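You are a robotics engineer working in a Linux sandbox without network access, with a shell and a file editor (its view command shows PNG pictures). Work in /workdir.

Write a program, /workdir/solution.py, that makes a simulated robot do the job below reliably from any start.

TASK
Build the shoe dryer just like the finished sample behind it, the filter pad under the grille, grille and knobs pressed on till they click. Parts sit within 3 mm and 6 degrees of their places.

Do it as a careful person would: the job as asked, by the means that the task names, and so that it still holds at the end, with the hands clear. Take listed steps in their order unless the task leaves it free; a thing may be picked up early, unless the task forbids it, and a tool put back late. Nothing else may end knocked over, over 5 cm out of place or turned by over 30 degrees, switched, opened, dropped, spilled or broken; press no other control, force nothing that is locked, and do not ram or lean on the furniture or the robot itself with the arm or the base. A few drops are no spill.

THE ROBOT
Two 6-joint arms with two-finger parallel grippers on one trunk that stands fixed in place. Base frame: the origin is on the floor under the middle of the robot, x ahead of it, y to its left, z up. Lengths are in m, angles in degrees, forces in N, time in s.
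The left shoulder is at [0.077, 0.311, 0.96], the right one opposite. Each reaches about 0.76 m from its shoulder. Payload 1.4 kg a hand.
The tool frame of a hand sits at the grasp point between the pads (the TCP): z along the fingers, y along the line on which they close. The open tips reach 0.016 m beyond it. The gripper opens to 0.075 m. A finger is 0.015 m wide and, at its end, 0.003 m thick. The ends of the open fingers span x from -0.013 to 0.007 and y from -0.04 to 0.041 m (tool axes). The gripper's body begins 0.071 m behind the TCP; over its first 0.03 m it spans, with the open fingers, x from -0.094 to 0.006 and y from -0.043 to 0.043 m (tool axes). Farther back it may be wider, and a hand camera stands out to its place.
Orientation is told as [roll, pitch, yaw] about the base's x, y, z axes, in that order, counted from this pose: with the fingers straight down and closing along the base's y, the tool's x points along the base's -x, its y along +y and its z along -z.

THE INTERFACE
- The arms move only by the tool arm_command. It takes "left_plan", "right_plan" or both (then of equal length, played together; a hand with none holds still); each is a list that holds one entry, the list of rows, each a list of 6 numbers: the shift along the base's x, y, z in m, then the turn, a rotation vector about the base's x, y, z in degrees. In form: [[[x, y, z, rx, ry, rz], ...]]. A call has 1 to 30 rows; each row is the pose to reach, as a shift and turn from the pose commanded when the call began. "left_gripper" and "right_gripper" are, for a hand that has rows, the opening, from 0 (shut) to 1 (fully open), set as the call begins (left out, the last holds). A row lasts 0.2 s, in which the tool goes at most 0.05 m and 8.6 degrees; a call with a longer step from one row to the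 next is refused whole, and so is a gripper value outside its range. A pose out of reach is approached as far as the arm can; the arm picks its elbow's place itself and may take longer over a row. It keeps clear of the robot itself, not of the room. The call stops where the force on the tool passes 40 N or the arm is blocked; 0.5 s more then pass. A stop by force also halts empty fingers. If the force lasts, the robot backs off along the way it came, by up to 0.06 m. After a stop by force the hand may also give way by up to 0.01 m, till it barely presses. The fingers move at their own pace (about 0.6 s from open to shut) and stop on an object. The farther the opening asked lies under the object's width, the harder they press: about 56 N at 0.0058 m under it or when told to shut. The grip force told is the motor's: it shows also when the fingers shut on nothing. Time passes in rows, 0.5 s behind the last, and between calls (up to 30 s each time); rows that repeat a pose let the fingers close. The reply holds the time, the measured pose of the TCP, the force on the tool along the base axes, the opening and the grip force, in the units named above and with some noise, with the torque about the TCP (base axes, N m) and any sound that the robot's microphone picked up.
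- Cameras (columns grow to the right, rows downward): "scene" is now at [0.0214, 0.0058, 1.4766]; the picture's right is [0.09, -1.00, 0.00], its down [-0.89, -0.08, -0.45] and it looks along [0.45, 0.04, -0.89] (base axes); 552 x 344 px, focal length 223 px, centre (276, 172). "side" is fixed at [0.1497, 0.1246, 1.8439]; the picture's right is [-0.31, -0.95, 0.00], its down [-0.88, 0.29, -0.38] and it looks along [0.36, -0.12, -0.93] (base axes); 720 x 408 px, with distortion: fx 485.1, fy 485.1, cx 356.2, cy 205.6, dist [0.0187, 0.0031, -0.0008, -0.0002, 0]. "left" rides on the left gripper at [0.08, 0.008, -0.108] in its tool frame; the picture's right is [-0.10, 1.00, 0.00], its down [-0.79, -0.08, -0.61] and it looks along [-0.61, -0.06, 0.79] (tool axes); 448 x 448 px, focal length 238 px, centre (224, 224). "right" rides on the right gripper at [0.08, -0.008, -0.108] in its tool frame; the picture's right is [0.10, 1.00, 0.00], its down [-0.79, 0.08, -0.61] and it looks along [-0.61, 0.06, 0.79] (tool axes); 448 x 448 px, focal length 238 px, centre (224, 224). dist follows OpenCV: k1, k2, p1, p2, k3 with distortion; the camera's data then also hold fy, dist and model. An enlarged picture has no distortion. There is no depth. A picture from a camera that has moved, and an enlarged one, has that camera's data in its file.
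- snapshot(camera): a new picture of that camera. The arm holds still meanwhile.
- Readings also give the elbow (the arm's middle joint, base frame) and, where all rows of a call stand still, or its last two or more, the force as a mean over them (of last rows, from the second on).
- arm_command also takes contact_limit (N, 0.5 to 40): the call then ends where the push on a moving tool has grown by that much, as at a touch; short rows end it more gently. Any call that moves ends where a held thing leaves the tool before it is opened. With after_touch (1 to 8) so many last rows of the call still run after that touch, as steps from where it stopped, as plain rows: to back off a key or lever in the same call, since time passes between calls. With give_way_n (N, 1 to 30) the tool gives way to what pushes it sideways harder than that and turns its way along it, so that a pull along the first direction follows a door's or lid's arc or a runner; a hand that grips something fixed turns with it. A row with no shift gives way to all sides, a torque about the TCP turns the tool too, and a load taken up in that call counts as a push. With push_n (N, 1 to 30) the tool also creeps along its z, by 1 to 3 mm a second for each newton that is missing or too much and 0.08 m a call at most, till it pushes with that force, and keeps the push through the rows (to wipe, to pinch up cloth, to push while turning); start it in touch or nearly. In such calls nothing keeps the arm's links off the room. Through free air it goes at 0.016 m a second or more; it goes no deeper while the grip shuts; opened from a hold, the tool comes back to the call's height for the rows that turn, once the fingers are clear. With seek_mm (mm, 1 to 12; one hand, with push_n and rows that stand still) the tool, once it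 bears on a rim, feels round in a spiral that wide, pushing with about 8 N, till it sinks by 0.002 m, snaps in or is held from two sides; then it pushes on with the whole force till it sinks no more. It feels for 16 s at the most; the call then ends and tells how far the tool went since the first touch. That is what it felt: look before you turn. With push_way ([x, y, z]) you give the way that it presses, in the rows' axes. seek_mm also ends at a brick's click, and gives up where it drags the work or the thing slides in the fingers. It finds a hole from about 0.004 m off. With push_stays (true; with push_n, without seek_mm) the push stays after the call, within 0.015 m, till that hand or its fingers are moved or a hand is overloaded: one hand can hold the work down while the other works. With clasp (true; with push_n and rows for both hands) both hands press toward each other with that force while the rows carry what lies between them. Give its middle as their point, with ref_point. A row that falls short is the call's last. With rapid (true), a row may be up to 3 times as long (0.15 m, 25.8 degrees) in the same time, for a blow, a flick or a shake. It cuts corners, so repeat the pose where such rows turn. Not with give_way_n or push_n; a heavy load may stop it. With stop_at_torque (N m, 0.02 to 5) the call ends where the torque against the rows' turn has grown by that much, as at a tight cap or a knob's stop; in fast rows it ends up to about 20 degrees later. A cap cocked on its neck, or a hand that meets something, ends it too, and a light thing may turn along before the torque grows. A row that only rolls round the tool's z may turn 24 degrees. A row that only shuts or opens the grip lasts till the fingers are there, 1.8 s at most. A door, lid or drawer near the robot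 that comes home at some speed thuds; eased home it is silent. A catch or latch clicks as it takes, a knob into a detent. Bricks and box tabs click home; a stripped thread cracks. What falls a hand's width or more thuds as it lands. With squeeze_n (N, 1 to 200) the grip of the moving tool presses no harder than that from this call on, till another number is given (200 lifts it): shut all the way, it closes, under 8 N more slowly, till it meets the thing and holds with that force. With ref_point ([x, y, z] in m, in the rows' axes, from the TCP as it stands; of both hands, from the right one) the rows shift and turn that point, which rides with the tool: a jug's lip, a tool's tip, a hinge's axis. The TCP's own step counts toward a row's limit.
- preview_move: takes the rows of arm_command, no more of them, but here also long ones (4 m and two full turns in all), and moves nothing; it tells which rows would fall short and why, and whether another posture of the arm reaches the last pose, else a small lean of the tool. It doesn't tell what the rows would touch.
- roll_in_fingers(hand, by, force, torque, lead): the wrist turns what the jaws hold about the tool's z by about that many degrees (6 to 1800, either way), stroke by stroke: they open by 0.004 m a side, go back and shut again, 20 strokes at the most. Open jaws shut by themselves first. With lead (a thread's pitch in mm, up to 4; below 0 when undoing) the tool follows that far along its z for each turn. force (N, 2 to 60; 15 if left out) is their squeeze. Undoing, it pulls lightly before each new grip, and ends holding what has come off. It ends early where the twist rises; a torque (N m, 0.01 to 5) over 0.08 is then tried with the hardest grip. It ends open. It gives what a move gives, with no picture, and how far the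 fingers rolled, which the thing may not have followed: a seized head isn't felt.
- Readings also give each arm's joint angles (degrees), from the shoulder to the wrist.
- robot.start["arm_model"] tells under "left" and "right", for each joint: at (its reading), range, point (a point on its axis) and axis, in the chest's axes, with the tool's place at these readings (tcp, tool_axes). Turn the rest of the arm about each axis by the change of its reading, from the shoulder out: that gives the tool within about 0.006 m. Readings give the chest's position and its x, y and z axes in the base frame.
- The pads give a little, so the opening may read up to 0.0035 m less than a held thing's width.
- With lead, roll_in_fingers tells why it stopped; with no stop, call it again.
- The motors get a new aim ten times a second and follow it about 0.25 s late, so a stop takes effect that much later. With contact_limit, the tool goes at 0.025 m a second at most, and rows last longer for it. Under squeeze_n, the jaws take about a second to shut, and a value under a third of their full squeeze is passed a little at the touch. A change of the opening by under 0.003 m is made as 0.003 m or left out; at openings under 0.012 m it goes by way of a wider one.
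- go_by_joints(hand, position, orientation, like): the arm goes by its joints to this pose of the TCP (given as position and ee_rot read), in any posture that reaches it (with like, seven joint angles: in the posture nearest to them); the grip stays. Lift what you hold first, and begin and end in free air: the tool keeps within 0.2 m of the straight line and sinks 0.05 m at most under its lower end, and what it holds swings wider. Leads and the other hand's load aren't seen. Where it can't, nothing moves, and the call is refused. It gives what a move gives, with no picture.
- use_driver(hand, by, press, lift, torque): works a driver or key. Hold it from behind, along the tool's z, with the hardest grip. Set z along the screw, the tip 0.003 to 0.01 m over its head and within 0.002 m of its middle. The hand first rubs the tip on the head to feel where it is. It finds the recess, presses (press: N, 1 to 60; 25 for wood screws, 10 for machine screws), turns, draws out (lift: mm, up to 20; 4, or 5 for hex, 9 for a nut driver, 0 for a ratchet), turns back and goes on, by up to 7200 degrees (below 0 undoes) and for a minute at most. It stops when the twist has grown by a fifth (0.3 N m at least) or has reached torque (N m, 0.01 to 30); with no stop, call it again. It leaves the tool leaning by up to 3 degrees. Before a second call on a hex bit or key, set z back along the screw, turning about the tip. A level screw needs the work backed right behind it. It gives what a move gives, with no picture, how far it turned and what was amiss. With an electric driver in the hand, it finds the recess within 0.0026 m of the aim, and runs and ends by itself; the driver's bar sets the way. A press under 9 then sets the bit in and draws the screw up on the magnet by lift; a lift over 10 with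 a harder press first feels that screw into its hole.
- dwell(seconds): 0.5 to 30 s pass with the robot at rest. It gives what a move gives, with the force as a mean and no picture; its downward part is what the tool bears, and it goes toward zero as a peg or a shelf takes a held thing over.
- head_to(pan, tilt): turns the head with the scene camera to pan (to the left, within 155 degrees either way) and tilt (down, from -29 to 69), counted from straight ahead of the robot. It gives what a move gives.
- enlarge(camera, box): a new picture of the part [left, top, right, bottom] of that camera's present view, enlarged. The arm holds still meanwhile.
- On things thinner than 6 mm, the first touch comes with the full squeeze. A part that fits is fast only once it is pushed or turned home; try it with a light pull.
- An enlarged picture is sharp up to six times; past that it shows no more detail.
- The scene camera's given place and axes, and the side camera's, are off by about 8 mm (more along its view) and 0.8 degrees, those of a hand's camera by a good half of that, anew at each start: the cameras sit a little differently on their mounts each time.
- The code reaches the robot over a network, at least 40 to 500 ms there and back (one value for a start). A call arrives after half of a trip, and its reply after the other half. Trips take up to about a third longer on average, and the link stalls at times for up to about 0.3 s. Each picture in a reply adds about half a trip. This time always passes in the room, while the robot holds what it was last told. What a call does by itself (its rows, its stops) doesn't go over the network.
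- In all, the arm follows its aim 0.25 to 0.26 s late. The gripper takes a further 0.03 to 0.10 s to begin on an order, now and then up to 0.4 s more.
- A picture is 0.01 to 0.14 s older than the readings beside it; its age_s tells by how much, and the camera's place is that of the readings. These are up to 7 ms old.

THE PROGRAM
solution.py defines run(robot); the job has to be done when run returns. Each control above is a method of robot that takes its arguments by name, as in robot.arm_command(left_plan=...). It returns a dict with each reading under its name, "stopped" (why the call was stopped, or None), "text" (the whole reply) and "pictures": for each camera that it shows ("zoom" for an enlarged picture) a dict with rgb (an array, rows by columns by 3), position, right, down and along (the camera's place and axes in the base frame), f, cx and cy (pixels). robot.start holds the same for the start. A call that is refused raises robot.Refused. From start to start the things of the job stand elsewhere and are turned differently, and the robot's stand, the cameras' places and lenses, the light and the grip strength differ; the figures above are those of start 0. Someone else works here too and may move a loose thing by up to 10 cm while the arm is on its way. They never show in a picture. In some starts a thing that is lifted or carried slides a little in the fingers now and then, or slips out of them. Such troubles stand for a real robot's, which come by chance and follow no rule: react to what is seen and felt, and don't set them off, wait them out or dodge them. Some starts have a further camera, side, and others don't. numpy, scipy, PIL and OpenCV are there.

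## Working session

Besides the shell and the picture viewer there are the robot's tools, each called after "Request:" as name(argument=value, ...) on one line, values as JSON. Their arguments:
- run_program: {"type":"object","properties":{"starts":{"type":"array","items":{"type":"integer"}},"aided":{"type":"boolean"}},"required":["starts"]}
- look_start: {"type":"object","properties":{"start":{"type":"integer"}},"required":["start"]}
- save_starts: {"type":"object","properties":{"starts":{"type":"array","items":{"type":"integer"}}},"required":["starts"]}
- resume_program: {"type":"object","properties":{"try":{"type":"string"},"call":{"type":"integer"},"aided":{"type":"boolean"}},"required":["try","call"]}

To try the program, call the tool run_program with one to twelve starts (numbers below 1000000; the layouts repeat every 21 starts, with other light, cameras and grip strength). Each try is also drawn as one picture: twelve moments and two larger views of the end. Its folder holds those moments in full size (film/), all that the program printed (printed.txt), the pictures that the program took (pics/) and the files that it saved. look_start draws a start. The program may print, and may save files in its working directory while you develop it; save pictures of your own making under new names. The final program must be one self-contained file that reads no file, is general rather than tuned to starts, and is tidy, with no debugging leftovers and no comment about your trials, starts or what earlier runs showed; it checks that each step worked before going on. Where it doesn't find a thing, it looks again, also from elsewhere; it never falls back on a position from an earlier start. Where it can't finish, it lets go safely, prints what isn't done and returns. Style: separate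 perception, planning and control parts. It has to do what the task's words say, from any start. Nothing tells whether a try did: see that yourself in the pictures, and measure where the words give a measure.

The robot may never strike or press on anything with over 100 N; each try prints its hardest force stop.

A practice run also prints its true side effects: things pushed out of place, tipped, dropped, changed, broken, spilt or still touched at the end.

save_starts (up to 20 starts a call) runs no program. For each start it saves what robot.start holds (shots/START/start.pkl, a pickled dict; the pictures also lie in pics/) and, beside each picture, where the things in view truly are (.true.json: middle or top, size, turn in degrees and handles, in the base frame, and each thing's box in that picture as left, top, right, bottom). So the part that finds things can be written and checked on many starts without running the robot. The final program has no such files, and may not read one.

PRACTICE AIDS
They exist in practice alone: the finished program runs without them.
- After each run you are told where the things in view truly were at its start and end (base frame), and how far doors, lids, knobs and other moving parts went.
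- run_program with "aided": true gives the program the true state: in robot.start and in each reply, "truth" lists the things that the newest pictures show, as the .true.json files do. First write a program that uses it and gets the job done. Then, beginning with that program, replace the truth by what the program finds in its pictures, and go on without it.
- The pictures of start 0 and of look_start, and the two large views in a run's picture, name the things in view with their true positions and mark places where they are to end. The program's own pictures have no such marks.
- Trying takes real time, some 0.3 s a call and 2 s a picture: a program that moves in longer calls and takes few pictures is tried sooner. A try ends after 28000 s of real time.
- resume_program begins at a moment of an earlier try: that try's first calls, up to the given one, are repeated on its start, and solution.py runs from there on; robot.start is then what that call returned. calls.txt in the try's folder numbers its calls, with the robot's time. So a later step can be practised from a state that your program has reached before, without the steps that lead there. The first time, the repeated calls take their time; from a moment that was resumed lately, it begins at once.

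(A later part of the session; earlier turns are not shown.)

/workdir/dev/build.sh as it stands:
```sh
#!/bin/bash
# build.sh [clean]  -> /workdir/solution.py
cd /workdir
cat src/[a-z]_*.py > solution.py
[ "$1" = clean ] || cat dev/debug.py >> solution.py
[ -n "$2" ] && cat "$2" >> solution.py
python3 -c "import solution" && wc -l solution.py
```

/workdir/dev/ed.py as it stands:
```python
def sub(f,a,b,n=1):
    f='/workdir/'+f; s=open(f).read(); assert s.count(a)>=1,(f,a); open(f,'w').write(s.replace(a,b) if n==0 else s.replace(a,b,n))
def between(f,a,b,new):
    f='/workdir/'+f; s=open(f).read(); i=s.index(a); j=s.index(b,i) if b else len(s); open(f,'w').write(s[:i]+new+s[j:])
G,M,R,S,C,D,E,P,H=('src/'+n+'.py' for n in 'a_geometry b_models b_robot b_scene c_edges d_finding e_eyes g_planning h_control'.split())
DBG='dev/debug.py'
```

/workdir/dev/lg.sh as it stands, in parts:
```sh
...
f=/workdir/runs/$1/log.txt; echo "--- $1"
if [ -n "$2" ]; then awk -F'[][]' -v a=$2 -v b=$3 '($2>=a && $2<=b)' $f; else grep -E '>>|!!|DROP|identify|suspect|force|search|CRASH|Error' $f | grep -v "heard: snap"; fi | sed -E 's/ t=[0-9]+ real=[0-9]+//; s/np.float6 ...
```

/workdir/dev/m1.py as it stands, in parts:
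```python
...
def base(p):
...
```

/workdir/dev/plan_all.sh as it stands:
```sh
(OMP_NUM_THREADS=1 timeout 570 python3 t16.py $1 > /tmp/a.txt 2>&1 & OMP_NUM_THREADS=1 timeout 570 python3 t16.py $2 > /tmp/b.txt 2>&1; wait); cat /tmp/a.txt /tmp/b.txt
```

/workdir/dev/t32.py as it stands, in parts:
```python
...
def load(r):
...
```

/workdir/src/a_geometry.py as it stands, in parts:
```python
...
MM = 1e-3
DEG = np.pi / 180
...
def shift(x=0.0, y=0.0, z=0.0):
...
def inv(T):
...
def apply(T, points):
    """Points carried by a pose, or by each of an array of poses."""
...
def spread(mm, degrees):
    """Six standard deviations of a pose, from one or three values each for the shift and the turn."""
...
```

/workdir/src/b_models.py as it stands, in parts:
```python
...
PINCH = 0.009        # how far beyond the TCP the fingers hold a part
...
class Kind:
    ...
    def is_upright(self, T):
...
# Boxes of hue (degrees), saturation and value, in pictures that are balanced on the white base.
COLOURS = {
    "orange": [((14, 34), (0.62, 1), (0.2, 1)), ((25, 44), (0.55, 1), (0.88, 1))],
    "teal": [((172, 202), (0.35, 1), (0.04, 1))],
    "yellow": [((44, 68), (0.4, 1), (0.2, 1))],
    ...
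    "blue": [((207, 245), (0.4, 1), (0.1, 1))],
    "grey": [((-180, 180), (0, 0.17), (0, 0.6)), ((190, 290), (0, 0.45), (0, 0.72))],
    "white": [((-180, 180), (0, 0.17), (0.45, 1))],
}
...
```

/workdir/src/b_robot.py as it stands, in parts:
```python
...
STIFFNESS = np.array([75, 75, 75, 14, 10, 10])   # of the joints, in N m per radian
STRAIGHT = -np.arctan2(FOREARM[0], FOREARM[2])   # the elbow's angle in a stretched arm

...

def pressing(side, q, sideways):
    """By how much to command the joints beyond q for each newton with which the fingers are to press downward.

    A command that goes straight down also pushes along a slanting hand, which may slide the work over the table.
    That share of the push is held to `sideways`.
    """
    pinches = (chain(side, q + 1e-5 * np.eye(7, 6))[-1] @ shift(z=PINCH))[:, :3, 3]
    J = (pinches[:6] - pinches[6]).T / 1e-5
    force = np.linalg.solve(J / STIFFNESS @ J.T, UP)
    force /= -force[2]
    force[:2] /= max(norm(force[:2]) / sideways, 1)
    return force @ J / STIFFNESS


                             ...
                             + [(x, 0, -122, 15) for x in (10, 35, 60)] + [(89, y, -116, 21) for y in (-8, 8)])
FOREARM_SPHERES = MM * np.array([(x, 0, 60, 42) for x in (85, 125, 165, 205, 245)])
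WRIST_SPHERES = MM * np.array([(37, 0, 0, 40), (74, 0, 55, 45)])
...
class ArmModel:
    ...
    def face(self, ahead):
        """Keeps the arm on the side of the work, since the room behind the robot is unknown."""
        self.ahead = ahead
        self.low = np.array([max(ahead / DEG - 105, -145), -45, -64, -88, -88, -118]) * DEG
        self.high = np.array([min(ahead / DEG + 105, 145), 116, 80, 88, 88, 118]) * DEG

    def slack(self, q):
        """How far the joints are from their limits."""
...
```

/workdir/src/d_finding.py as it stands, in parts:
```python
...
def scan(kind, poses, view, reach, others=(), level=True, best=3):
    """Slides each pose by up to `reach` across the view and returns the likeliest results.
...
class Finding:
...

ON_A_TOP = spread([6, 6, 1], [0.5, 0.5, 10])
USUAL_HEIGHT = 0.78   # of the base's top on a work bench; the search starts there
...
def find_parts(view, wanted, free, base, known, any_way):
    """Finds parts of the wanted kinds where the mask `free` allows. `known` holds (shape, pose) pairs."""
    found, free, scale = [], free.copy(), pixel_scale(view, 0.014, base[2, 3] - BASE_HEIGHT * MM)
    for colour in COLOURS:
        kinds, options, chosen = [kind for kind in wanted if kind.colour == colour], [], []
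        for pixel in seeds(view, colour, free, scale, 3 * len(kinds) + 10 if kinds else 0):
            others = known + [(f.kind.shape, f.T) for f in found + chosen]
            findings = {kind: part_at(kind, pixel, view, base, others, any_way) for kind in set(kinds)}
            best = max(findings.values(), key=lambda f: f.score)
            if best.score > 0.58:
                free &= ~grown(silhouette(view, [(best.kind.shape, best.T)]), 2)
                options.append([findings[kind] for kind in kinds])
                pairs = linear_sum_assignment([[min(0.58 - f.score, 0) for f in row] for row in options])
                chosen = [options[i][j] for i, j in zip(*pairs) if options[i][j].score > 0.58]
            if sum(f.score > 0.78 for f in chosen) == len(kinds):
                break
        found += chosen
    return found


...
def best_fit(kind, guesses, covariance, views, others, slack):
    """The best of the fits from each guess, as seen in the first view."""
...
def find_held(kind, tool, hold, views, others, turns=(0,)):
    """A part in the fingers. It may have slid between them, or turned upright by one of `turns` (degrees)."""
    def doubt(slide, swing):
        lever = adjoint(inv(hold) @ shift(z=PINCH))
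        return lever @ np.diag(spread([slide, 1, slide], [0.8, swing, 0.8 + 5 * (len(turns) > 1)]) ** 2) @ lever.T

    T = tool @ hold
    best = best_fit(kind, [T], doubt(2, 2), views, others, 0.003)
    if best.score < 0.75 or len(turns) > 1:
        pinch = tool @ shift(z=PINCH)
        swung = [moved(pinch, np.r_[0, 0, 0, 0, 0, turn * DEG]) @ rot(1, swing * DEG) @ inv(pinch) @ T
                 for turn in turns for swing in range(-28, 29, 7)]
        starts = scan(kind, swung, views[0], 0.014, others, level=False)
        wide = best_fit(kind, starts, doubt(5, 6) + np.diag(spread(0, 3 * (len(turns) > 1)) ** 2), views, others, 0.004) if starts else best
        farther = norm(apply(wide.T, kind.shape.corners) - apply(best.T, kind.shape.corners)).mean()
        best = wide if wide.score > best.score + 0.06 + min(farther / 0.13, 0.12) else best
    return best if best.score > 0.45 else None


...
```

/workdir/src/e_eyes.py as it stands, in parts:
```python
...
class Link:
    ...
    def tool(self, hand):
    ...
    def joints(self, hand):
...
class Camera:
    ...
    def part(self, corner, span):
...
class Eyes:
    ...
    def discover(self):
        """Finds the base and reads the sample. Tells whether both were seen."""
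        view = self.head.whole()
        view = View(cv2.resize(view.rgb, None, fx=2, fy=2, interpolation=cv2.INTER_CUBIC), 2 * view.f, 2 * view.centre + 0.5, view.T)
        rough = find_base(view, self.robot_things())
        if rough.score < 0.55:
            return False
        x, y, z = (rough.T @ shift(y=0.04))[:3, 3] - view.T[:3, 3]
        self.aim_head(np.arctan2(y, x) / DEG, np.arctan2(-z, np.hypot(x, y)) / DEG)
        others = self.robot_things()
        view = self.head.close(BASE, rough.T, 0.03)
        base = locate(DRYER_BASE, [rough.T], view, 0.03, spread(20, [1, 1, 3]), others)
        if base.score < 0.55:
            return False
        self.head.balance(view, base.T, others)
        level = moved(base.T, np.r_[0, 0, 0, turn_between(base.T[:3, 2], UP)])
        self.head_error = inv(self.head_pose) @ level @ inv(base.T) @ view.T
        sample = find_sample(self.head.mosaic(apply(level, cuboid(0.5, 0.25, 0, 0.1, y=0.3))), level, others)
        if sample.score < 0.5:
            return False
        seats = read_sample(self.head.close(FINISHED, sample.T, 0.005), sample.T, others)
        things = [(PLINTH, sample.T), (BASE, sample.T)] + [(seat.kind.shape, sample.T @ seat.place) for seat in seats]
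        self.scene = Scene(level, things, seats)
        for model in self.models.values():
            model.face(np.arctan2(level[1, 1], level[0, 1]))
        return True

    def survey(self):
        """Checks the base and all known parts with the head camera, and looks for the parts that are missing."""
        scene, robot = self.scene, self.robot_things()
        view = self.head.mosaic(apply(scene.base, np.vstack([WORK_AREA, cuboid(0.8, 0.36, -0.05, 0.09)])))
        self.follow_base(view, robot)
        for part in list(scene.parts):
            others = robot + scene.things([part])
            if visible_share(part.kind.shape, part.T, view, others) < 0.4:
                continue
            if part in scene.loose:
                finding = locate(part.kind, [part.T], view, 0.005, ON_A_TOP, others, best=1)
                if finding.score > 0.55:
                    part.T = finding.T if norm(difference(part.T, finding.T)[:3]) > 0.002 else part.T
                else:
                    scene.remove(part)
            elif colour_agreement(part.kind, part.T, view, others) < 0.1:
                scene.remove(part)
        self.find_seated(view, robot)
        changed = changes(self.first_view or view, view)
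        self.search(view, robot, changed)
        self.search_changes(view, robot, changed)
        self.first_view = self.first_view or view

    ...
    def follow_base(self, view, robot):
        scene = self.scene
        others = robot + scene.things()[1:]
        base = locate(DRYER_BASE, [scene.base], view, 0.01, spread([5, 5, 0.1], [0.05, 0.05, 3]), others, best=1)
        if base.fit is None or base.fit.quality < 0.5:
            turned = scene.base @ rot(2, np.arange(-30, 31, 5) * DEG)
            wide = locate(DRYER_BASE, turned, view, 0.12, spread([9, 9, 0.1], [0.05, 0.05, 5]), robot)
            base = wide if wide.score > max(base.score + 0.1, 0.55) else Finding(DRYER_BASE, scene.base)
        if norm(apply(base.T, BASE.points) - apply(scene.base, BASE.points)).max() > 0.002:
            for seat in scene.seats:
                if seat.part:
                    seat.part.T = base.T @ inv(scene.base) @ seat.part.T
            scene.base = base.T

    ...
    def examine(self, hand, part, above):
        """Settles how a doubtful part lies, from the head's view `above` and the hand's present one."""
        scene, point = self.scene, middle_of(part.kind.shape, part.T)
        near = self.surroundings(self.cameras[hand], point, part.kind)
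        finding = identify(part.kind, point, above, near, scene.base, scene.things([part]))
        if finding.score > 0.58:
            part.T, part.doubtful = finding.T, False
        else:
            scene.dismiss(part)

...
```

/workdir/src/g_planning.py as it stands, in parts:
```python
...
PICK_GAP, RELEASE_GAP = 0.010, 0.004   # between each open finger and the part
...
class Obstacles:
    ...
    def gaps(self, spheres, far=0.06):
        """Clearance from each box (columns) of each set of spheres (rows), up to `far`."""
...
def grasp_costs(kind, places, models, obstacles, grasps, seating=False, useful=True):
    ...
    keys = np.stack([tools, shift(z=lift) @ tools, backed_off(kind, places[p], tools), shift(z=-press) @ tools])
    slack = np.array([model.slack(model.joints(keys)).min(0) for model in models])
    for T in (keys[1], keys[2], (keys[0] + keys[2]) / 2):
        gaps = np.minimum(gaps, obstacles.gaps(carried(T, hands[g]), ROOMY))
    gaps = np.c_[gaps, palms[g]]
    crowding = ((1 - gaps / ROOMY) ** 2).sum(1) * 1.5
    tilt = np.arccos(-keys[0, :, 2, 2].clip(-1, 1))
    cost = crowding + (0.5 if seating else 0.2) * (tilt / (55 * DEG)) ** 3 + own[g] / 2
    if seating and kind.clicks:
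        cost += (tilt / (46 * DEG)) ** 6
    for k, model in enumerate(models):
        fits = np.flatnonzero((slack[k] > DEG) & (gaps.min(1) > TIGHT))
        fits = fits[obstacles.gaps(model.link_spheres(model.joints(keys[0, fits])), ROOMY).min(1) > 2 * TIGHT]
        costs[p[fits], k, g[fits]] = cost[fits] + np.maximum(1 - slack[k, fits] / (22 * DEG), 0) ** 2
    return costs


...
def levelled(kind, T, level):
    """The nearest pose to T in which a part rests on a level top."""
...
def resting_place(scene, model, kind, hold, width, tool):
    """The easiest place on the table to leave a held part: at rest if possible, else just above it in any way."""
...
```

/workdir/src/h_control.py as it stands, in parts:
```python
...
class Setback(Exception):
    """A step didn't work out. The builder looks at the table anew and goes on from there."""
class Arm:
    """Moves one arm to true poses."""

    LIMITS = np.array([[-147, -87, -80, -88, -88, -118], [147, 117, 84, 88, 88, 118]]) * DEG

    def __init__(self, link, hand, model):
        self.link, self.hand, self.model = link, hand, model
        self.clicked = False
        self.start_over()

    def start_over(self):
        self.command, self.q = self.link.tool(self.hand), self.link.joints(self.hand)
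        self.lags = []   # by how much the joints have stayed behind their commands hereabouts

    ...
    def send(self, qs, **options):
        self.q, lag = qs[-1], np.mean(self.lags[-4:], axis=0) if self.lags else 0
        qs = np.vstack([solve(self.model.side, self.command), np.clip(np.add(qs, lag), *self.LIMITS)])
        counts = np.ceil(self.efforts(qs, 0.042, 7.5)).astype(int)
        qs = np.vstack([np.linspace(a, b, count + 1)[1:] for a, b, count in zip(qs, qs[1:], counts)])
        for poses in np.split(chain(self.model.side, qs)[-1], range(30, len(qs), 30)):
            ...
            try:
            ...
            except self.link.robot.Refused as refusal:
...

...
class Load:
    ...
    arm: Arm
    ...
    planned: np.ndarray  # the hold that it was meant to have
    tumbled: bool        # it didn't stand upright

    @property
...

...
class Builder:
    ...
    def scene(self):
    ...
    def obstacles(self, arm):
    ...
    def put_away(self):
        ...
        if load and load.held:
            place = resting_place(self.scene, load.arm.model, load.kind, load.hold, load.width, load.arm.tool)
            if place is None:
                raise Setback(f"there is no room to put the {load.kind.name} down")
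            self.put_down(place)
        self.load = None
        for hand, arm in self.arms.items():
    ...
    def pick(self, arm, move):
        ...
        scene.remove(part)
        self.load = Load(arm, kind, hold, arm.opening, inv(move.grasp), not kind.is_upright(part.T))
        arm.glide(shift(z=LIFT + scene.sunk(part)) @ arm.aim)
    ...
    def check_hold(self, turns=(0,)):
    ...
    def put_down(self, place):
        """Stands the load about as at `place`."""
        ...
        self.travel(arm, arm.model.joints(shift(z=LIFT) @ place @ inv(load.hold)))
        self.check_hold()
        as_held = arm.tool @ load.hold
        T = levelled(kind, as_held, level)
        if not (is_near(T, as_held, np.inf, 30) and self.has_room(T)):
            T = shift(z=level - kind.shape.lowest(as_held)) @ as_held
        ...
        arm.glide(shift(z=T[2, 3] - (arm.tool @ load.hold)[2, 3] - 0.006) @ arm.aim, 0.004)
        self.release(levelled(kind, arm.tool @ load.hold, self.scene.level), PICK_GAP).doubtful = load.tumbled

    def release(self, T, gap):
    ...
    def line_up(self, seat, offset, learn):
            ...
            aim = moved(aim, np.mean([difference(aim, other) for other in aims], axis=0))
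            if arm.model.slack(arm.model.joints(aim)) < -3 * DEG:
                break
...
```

View /workdir/v/a.png

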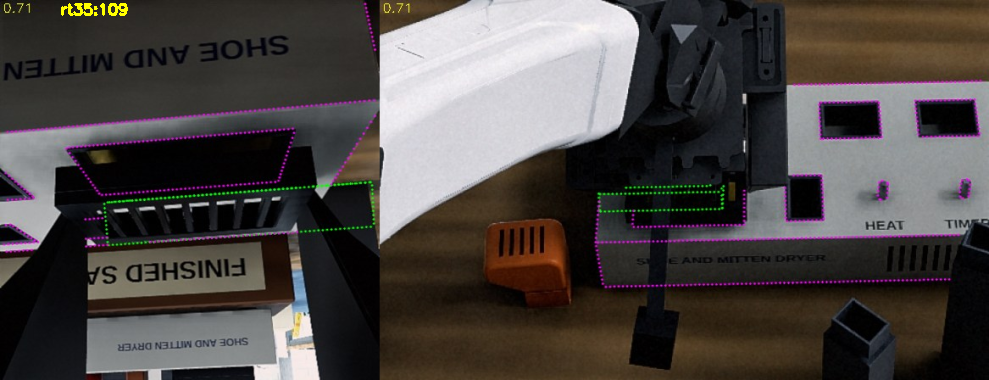

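```bash
cd /workdir/dev && cat > e1.py <<'EOF'
from ed import *
# colours and order
sub(M,'''COLOURS = {
    "orange"''','''COLOURS = {
    "grey": [((-180, 180), (0, 0.17), (0, 0.6)), ((190, 290), (0, 0.45), (0, 0.72)), ((-180, 180), (0, 0.4), (0, 0.15))],
    "orange"''')
sub(M,'''    "grey": [((-180, 180), (0, 0.17), (0, 0.6)), ((190, 290), (0, 0.45), (0, 0.72))],
    "white"''','''    "white"''')
sub(D,'''            if best.score > 0.58:
                free''','''            if best.score > LIKELY:
                free''')
sub(D,'min(0.58 - f.score, 0)','min(LIKELY - f.score, 0)')
sub(D,'options[i][j].score > 0.58]','options[i][j].score > LIKELY]')
sub(D,'ON_A_TOP = spread','LIKELY = 0.55   # the score from which a finding is taken for real\nON_A_TOP = spread')
sub(E,'rough.score < 0.55','rough.score < LIKELY'); sub(E,'base.score < 0.55','base.score < LIKELY'); sub(E,'finding.score > 0.55','finding.score > LIKELY',0)
sub(E,'max(base.score + 0.1, 0.55)','max(base.score + 0.1, LIKELY)')
sub(E,'finding.score > 0.58','finding.score > LIKELY')
# wide hold fit stays centred
sub(D,'''        starts = scan(kind, swung, views[0], 0.014, others, level=False)
        wide = best_fit(kind, starts, doubt(5, 6) + np.diag(spread(0, 3 * (len(turns) > 1)) ** 2), views, others, 0.004) if starts else best
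''','''        starts = scan(kind, swung, views[0], 0.014, others, level=False) or [T]
        if len(turns) == 1:
            starts = [shift(*-(inv(tool) @ X @ inv(T) @ pinch)[1, 3] * tool[:3, 1]) @ X for X in starts]
        wide = best_fit(kind, starts, doubt(5, 6) + np.diag(spread(0, 3 * (len(turns) > 1)) ** 2), views, others, 0.004)
''')
# elbow
sub(R,'''def pressing(''','''def within_reach(q):
    """Joint angles that the arm can be sent to. An elbow that is too straight is bent without turning the hand."""
    excess = np.maximum(COMMAND_LIMITS[0, 2] - q[..., 2:3], 0)
    return np.clip(q + excess * [0, -0.49, 1, -0.51, 0, 0], *COMMAND_LIMITS)


def pressing(''')
sub(R,'''STRAIGHT = ''','''COMMAND_LIMITS = np.array([[-147, -87, -62.5, -88, -88, -118], [147, 117, 84, 88, 88, 118]]) * DEG
STRAIGHT = ''')
sub(R,'-45, -64, -88','-45, -56, -88')
sub(H,'''    LIMITS = np.array([[-147, -87, -80, -88, -88, -118], [147, 117, 84, 88, 88, 118]]) * DEG

''','')
sub(H,'np.clip(np.add(qs, lag), *self.LIMITS)','within_reach(np.add(qs, lag))')
sub(H,'if arm.model.slack(arm.model.joints(aim)) < -3 * DEG:','if arm.model.slack(arm.model.joints(aim)) < -6 * DEG:')
# line of sight
sub(R,'''FOREARM_SPHERES =''','''LENS = MM * np.array([80, 0, -108])
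FOREARM_SPHERES =''')
sub(P,'''    if seating and kind.clicks:
        cost +=''','''    sights = np.linspace(apply(keys[2], LENS[None]), (keys[0] @ shift(z=PINCH))[:, None, :3, 3], 10, axis=1)[:, :8, 0]
    cost += 1 - obstacles.gaps(np.dstack([sights, np.zeros(sights.shape[:2])]), 0.01).min(1).clip(0) / 0.01
    if seating and kind.clicks:
        cost +=''')
# putting away
sub(H,'''            place = resting_place(self.scene, load.arm.model, load.kind, load.hold, load.width, load.arm.tool)
            if place is None:
                raise Setback(f"there is no room to put the {load.kind.name} down")
            self.put_down(place)
''','''            self.check_hold()
            place = resting_place(self.scene, load.arm.model, load.kind, load.hold, load.width, load.arm.tool)
            self.put_down(load.origin if place is None else place)
''')
sub(H,'''    tumbled: bool        # it didn't stand upright
''','''    origin: np.ndarray   # the pose from which it was taken
''')
sub(H,'inv(move.grasp), not kind.is_upright(part.T))','inv(move.grasp), part.T)')
sub(H,'''        self.release(levelled(kind, arm.tool @ load.hold, self.scene.level), PICK_GAP).doubtful = load.tumbled''','''        part = self.release(levelled(kind, arm.tool @ load.hold, self.scene.level), PICK_GAP)
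        part.doubtful = not (kind.is_upright(load.origin) and kind.is_upright(as_held))''')
EOF
python3 e1.py && ./build.sh && cd .. && grep -n "def apply" -A4 src/a_geometry.py && cat dev/t16.py; R=($(ls runs | grep -v -E '^02[2356]')); python3 dev/t32.py ${R[@]:0:10} > /tmp/a1 2>&1 & python3 dev/t32.py ${R[@]:10} > /tmp/a2 2>&1; wait; cat /tmp/a1 /tmp/a2 | sed 's/np.float64//g'
```

```text
2610 solution.py
53:def apply(T, points):
54-    """Points carried by a pose, or by each of an array of poses."""
55-    return points @ np.swapaxes(T[..., :3, :3], -1, -2) + T[..., None, :3, 3]
56-
57-
from t7 import *
def scene_of(s):
    B=pickle.load(open('bases.pkl','rb'))[s];seats=std_seats();S=B@shift(0,.29,.068)
    sc=Scene(B,[(PLINTH,S),(BASE,S)]+[(x.kind.shape,S@x.place) for x in seats],seats)
    seen=[]
    for t in truth(s):
        if t['name'] in KINDS and not any(norm(np.array(t['centre'])-c)<.01 for c in seen):
            seen.append(t['centre']);sc.parts.append(Part(KINDS[t['name']],tpose(t)))
    sc.spots=table_spots(sc)
    return sc,[ArmModel(k,np.eye(4),np.arctan2(B[1,1],B[0,1])) for k in SIDES.values()]
def tl(T): return round(np.degrees(np.arccos(-T[2,2]))*(1 if T[2,0]<=0 else -1))
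if __name__=='__main__':
  for s in map(int,sys.argv[1:]):
    sc,M=scene_of(s);t0=time.time();out=[];bad=0
    for n in range(30):
        if not sc.open_seats: break
        m=next_move(sc,M)
        if m is None: out.append('STUCK '+str([x.kind.name for x in sc.open_seats]));break
        mod=M[m.arm];k=m.part.kind
        q=[parked(mod),mod.joints(backed_off(k,m.part.T,m.part.T@m.grasp)),mod.joints(shift(z=LIFT)@m.part.T@m.grasp),mod.joints(shift(z=LIFT+k.entry*bool(m.seat))@m.place@m.grasp),mod.joints(backed_off(k,m.place,m.place@m.grasp))]
        r1=route(mod,q[0],q[1],hand_spheres(m.width+.02),Obstacles.of(sc))
        body=np.vstack([hand_spheres(m.width),np.c_[apply(inv(m.grasp),k.shape.skin),np.zeros(len(k.shape.skin))]])
        r2=route(mod,q[2],q[3],body,Obstacles.of(sc,[m.part]))
        out.append(f"{k.name.replace('filter ','')[:3]}{'LR'[m.arm]}{'' if m.seat else '*'}{'~' if m.skewed else ''}:{m.cost:.1f}/{tl(m.part.T@m.grasp)}>{tl(m.place@m.grasp)}")
        m.part.T=m.place
        if m.seat: m.seat.part=m.part
        r3=route(mod,q[4],q[0],hand_spheres(m.width+.008),Obstacles.of(sc))
        if any(r is None for r in(r1,r2,r3)): out[-1]+=' NOROUTE'+str([r is None for r in(r1,r2,r3)])
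    print(s,len(sc.parts),f'{time.time()-t0:.0f}s',len(out),' '.join(out),flush=True)
019_start5 13 seeds 13 minpeak 0.96 [('short ', (0.86)), ('filter', (0.88)), ('filter', (0.89))] [] 3s
020_start1 13 seeds 13 minpeak 0.95 [('mitten', (0.63)), ('filter', (0.68)), ('shoe n', (0.78))] [] 3s
020_start14 13 seeds 13 minpeak 0.98 [('long d', (0.85)), ('short ', (0.88)), ('shoe n', (0.89))] [] 3s
020_start3 13 seeds 13 minpeak 0.89 [('long d', (0.83)), ('short ', (0.89)), ('long d', (0.91))] [] 3s
021_start1008 13 seeds 14 minpeak 0.95 [('short ', (0.88)), ('shoe n', (0.9)), ('short ', (0.91))] [('filter pad', 'e[ 58.03 -28.17   0.05] t0')] 4s
021_start1010 13 seeds 14 minpeak 0.79 [('mitten', (0.74)), ('timer ', (0.75)), ('filter', (0.78))] [] 3s
021_start1013 13 seeds 15 minpeak 0.25 [('filter', (0.7)), ('shoe n', (0.74)), ('cedar ', (0.74))] [] 3s
021_start1014 13 seeds 13 minpeak 0.96 [('shoe n', (0.84)), ('short ', (0.86)), ('mitten', (0.91))] [] 3s
021_start11 13 seeds 13 minpeak 0.78 [('long d', (0.87)), ('shoe n', (0.88)), ('filter', (0.91))] [] 3s
021_start14 13 seeds 13 minpeak 0.98 [('long d', (0.85)), ('short ', (0.88)), ('short ', (0.89))] [] 3s
021_start3 13 seeds 13 minpeak 0.89 [('long d', (0.84)), ('short ', (0.88)), ('short ', (0.9))] [] 3s
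021_start7 13 seeds 13 minpeak 0.88 [('filter', (0.72)), ('timer ', (0.75)), ('mitten', (0.8))] [] 3s
024_start10 13 seeds 14 minpeak 0.89 [('filter', (0.87)), ('short ', (0.89)), ('filter', (0.9))] [] 4s
024_start17 13 seeds 29 minpeak 0.47 [('long d', (0.76)), ('mitten', (0.79)), ('mitten', (0.83))] [('long duct', 'e[12.78  0.69  0.  ] t0')] 10s
024_start19 13 seeds 14 minpeak 0.94 [('long d', (0.84)), ('short ', (0.89)), ('shoe n', (0.9))] [('filter pad', 'e[14.54 55.12  0.02] t0')] 4s
024_start2 13 seeds 14 minpeak 0.76 [('long d', (0.88)), ('filter', (0.88)), ('timer ', (0.89))] [] 4s
024_start35 13 seeds 14 minpeak 0.23 [('timer ', (0.74)), ('cedar ', (0.76)), ('shoe n', (0.83))] [] 3s
024_start4 13 seeds 13 minpeak 0.97 [('mitten', (0.75)), ('timer ', (0.81)), ('long d', (0.83))] [] 3s
024_start6 13 seeds 13 minpeak 0.91 [('shoe n', (0.84)), ('short ', (0.89)), ('filter', (0.9))] [] 3s
024_start8 13 seeds 13 minpeak 0.96 [('mitten', (0.82)), ('short ', (0.83)), ('mitten', (0.86))] [] 2s
024_start9 13 seeds 14 minpeak 0.91 [('filter', (0.85)), ('filter', (0.85)), ('mitten', (0.87))] [] 3s
```

```bash
cd /workdir/dev && cat dv.py | head -12; bash plan_all.sh "0 1 2 3 4 5 6 7 8 9" "10 11 12 13 14 15 16 17 18 19"
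```

```text
import sys,glob,pickle,json
from common import *
def load(pattern='[a-z]_*.py',g=None):
    g=g if g is not None else {}
    for f in sorted(glob.glob('/workdir/src/'+pattern)): exec(compile(open(f).read(),f,'exec'),g)
    return g
load(g=globals())
np.set_printoptions(precision=2,suppress=True,linewidth=170)
def draw(v,items,k=1,col=(0,255,0),im=None):
    im=cv2.resize(v.rgb,None,fx=k,fy=k,interpolation=cv2.INTER_CUBIC) if im is None else im
    for sh,T,*o in items:
        for p in edge_points(sh,T,v,o[0] if o else (),gap=3.5,most=4000).pixels: cv2.circle(im,tuple(((p+.5)*k*16-8).astype(int)),10,col,-1,cv2.LINE_AA,4)
0 13 29s 16 padL:1.5/5>5 griL:1.6/0>0 heaL:1.5/-10>-10 timR:1.3/0>0 cedR:1.3/30>30 shoL:1.2/35>35 shoR:1.1/30>30 mitL:1.3/40>40 mitR:1.4/35>35 lonL:1.1/25>25 lonR*:2.4/0>0 lonL:1.4/30>30 shoR*:2.1/10>10 shoL:1.1/30>30 shoL*:2.2/15>15 shoL:1.2/35>35
1 13 37s 18 padR:3.2/20>20 griR:1.8/0>0 heaR:2.3/35>35 timR:1.3/0>0 cedR:1.1/15>15 shoR:1.2/35>35 shoR*:2.1/20>20 shoR:1.1/25>25 mitR:1.6/30>30 mitL*:2.3/0>0 mitR:1.3/30>30 lonR:1.2/35>35 lonR*:4.4/70>70 lonR:1.5/35>35 shoR*:2.3/0>0 shoR:1.3/40>40 shoL*:2.5/45>45 shoR:1.2/35>35
2 13 37s 17 padR:1.5/5>5 shoR*:2.2/40>40 griR:1.8/5>5 heaR:1.5/20>20 timR:1.4/5>5 cedR:1.1/5>5 shoR:1.0/15>15 shoR:1.1/25>25 mitR:1.4/-30>-30 lonL*:1.0/20>20 mitL*:2.3/20>20 mitR:1.2/20>20 lonR:1.1/30>30 lonR:1.5/35>35 shoR:1.3/35>35 shoL*:2.1/0>0 shoR:1.1/30>30
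3 13 20s 14 padL:1.4/0>0 griL:1.9/15>15 heaL:1.3/0>0 timL:1.6/25>25 cedL:2.7/55>55 shoL*:1.5/35>35 shoL:1.0/20>20 shoL:1.2/30>30 mitL:1.0/15>15 mitL:1.3/40>40 lonL:1.0/10>10 lonL:1.1/20>20 shoL:1.0/15>15 shoL:1.7/0>0
4 13 35s 16 padL:1.6/15>15 griL:2.1/10>10 heaL:1.8/30>30 timR:1.3/0>0 cedR:1.3/30>30 shoL:1.5/45>45 shoL*:3.6/50>50 shoR:1.1/25>25 mitR:1.7/35>35 mitL*:3.4/45>45 mitR:1.3/30>30 lonL:1.1/30>30 lonR:1.6/45>45 shoL:1.7/35>35 shoR*:2.4/0>0 shoL:1.4/45>45
5 13 27s 18 padR:1.8/25>25 griR:2.4/35>35 heaL:2.4/40>40 timR:1.3/0>0 cedR:1.2/20>20 shoR:1.1/30>30 shoL*:2.1/25>25 shoR:1.1/25>25 mitR:1.2/35>35 mitL*:2.4/30>30 mitR:1.3/30>30 lonR*:2.4/25>25 lonL:1.4/40>40 lonL*:3.6/60>60 lonR:1.6/40>40 shoL:1.5/50>50 shoR*:2.4/-5>-5 shoR:1.4/45>45
6 13 25s 16 padR:1.8/30>30 griL:1.8/15>15 heaL:1.8/30>30 timR:1.3/0>0 cedR:1.1/20>20 shoL:1.5/45>45 shoR:1.6/45>45 mitR:1.2/35>35 mitL*:2.3/0>0 mitR:1.3/30>30 lonL:1.1/30>30 lonR*:2.5/0>0 lonL:1.5/40>40 shoL:1.2/35>35 shoR*:2.4/0>0 shoL:1.4/45>45
7 13 23s 17 padR*:3.1/20>20 padR:1.9/30>30 griR*:5.5/15>15 griR:3.5/30>30 heaR:2.8/40>40 timR:1.7/25>25 cedR:1.7/45>45 shoR:1.3/40>40 shoR:2.7/35>35 mitR:1.4/45>45 mitR:1.5/40>40 lonR:1.7/50>50 lonL*:3.1/50>50 lonR:1.8/45>45 shoR:1.9/55>55 shoL*:2.6/15>15 shoR:1.5/50>50
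8 13 32s 15 padR:1.5/10>10 griR:1.6/0>0 heaR:1.3/0>0 timR:1.3/0>0 cedR:1.4/40>40 shoR:1.0/10>10 shoR:1.3/25>25 mitR:1.0/15>15 mitR:1.2/15>15 lonR:1.2/35>35 lonL*:2.8/60>60 lonR:1.3/15>15 shoR:1.2/35>35 shoR*:2.0/-10>-10 shoR:1.0/20>20
9 13 27s 15 padL:1.5/5>5 griL:1.6/0>0 heaL:1.5/-10>-10 timR:1.6/25>25 cedL:1.6/45>45 shoL:1.1/30>30 shoR:1.3/35>35 mitL*:2.6/45>45 mitL:1.2/35>35 mitL:1.6/45>45 lonL:1.1/25>25 lonR:3.3/75>75 shoL:1.1/30>30 shoR*:4.3/55>55 shoL:1.2/35>35
10 13 26s 16 padR:1.7/20>20 griL:2.0/25>25 heaR:1.8/30>30 timR:1.3/0>0 cedR:1.1/15>15 shoR:1.1/25>25 shoL*:2.1/25>25 shoR:1.0/20>20 mitR:1.1/30>30 mitL*:2.3/0>0 mitR:1.3/25>25 lonL:1.9/55>55 lonR:1.9/45>45 shoR:2.2/55>55 shoL*:2.3/15>15 shoR:1.3/40>40
11 13 30s 18 padL:1.8/30>30 griL:2.1/-10>-10 heaL:2.1/35>35 timR:1.5/15>15 cedR*~:4.1/55>55 cedL:1.3/30>30 shoR:1.3/40>40 shoL*:2.7/45>45 shoR:1.2/35>35 mitL*:2.4/0>0 mitR:1.4/45>45 mitR*:4.1/40>40 mitR:1.4/35>35 lonL:1.2/35>35 lonR:1.8/50>50 shoL:1.4/45>45 shoR*:2.5/0>0 shoL:1.5/50>50
12 13 18s 17 padR:2.0/35>35 griL:4.5/40>40 heaR:2.0/35>35 timR:1.5/20>20 cedR:1.3/30>30 shoR:1.7/40>40 shoL*:2.3/25>25 shoR:1.2/35>35 mitR:1.4/45>45 mitL*:4.4/60>60 mitR:1.6/40>40 lonL*:2.7/10>10 lonR:1.7/55>55 lonR*:3.0/45>45 lonR:1.8/50>50 shoR:2.3/55>55 shoR:1.6/50>50
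13 13 25s 16 padR:1.7/-5>-5 griR:1.9/-5>-5 heaR:1.3/0>0 timR:1.3/0>0 shoR*:1.0/15>15 cedR:1.7/45>45 shoR:1.1/25>25 shoR:1.1/25>25 mitR:1.2/30>30 mitL*:2.3/10>10 mitR:1.3/30>30 lonR:1.3/35>35 lonR:1.8/50>50 shoR:1.4/40>40 shoL*:2.7/50>50 shoR:1.3/35>35
14 13 15s 16 padR:2.8/50>50 griL:3.5/30>30 heaL:2.6/40>40 timR:1.8/30>30 cedR:1.5/45>45 shoR:1.7/55>55 shoL*~:4.3/61>61 lonR*:1.0/15>15 shoR:1.4/45>45 mitL*:2.9/20>20 mitR:1.8/55>55 mitR:2.3/50>50 lonL:1.5/50>50 lonR:2.3/65>65 shoL:1.8/50>50 STUCK ['shoe nozzle']
15 13 17s 14 padL:1.6/15>15 griL:1.8/15>15 heaL:1.8/30>30 timR:1.3/0>0 cedR:1.1/20>20 shoL:1.6/50>50 shoR:2.1/60>60 mitR:1.2/35>35 mitL*:2.3/10>10 mitR:1.3/30>30 lonL:1.2/35>35 lonR:1.6/45>45 shoL:1.8/35>35 shoR:1.5/45>45
16 13 23s 14 padR:1.5/10>10 griR:1.7/10>10 heaR:1.5/20>20 timR:1.3/0>0 cedR:1.1/5>5 shoR:1.0/20>20 shoL*:2.0/0>0 shoR:1.0/15>15 mitR:1.1/25>25 mitR:1.7/45>45 lonR:1.3/40>40 lonL:1.9/55>55 shoL:1.5/50>50 shoR:1.7/-40>-40
17 13 41s 16 padL:1.5/0>0 griL:1.6/0>0 heaL:1.4/0>0 timR:1.4/-5>-5 cedR:1.4/35>35 shoL:1.1/30>30 shoR:1.2/35>35 lonL*:1.2/40>40 mitL:1.2/35>35 mitR:1.5/40>40 lonL:1.1/30>30 lonR:2.0/60>60 shoL*:2.1/0>0 shoL:1.1/25>25 shoR*:2.1/10>10 shoL:1.1/30>30
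18 13 40s 18 padR:1.6/15>15 griR:1.8/15>15 heaR:1.8/25>25 timR:1.3/0>0 cedR:1.1/15>15 shoR:1.2/35>35 shoR:2.6/45>45 mitR:1.1/25>25 lonL*:1.1/35>35 mitL*:2.9/40>40 mitR:1.3/25>25 lonR:1.2/35>35 lonR*:2.5/25>25 lonR:1.5/30>30 shoR*:2.3/0>0 shoR:1.3/40>40 shoL*:2.2/15>15 shoR:1.2/35>35
19 13 16s 13 padL:2.0/40>40 griL:1.7/5>5 heaL:1.6/25>25 timR:1.3/0>0 cedR:1.3/35>35 shoR:1.3/35>35 shoL:1.5/50>50 mitL:1.4/45>45 mitR:1.6/30>30 lonL:1.1/25>25 lonR:1.9/50>50 shoL:1.2/30>30 shoL:1.3/40>40
```

```bash
cd /workdir/dev && cat > e1.py <<'EOF'
from ed import *
sub(R,'-45, -56, -88','-45, -61, -88')
sub(H,'< -6 * DEG:','< -4 * DEG:')
sub(P,'''        costs[p[fits], k, g[fits]] = cost[fits] + np.maximum(1 - slack[k, fits] / (22 * DEG), 0) ** 2
''','''        cramp = sum(np.maximum(1 - slack[k, fits] / (wanted * DEG), 0) ** 2 for wanted in (20, 10))
        costs[p[fits], k, g[fits]] = cost[fits] + cramp
''')
EOF
python3 e1.py && ./build.sh && bash plan_all.sh "14 9 7" "12 11 1"
```

```text
2611 solution.py
14 13 23s 18 padR:2.5/50>50 griL:3.4/30>30 heaL:2.4/40>40 timR:1.8/30>30 cedR:1.5/40>40 shoR:1.6/50>50 shoL*~:4.1/64>64 lonR*:1.0/15>15 shoR:1.4/45>45 mitL*:2.7/15>15 mitR:1.7/55>55 mitR:2.5/45>45 lonL:1.4/45>45 lonR:2.2/65>65 shoL:1.6/50>50 shoR*~:4.7/58>58 shoL*:2.9/0>0 shoL:1.9/55>55
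9 13 29s 15 padL:1.4/0>0 griL:1.6/0>0 heaL:1.4/-5>-5 timR:1.5/-15>-15 cedL:1.5/45>45 shoL:1.1/30>30 shoR:1.2/35>35 mitL*:2.3/45>45 mitL:1.2/35>35 mitL:1.6/45>45 lonL:1.0/20>20 lonR:3.2/75>75 shoL:1.1/25>25 shoR*:3.9/55>55 shoL:1.1/30>30
7 13 23s 17 padR*:2.9/20>20 padR:1.8/30>30 griR*:5.3/15>15 griR:3.3/-35>-35 heaR:2.6/35>35 timR:1.6/25>25 cedR:1.7/45>45 shoR:1.3/40>40 shoR:2.4/35>35 mitR:1.3/40>40 mitR:1.5/40>40 lonR:1.5/50>50 lonL*:2.9/45>45 lonR:1.7/45>45 shoR:1.8/55>55 shoL*:2.5/10>10 shoR:1.5/50>50
12 13 17s 16 padR:1.9/30>30 griL:4.2/40>40 heaR:2.0/35>35 timR:1.5/20>20 cedR:1.2/25>25 shoR:1.7/35>35 shoL*:2.2/20>20 shoR:1.2/35>35 mitR:1.4/40>40 mitL*:4.1/60>60 mitR:1.5/40>40 lonR:2.7/65>65 lonR*:3.0/45>45 lonR:1.7/45>45 shoR:1.9/55>55 shoR:1.5/50>50
11 13 29s 18 padL:1.7/25>25 griL:2.0/25>25 heaL:1.9/30>30 timR:1.5/15>15 cedR*~:3.8/55>55 cedL:1.3/30>30 shoR:1.3/35>35 shoL*:2.6/45>45 shoR:1.1/30>30 mitL*:2.3/0>0 mitR:1.3/40>40 mitR*:3.8/40>40 mitR:1.4/35>35 lonL:1.2/35>35 lonR:1.8/50>50 shoL:1.3/40>40 shoR*:2.5/0>0 shoL:1.5/45>45
1 13 37s 18 padR:3.1/20>20 griR:1.8/0>0 heaR:2.1/35>35 timR:1.3/0>0 cedR:1.1/10>10 shoR:1.2/30>30 shoR*:2.1/20>20 shoR:1.1/25>25 mitR:1.5/30>30 mitL*:2.3/0>0 mitR:1.3/25>25 lonR:1.2/35>35 lonR*:4.1/70>70 lonR:1.5/35>35 shoR*:2.3/0>0 shoR:1.3/40>40 shoL*:2.4/45>45 shoR:1.2/35>35
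```

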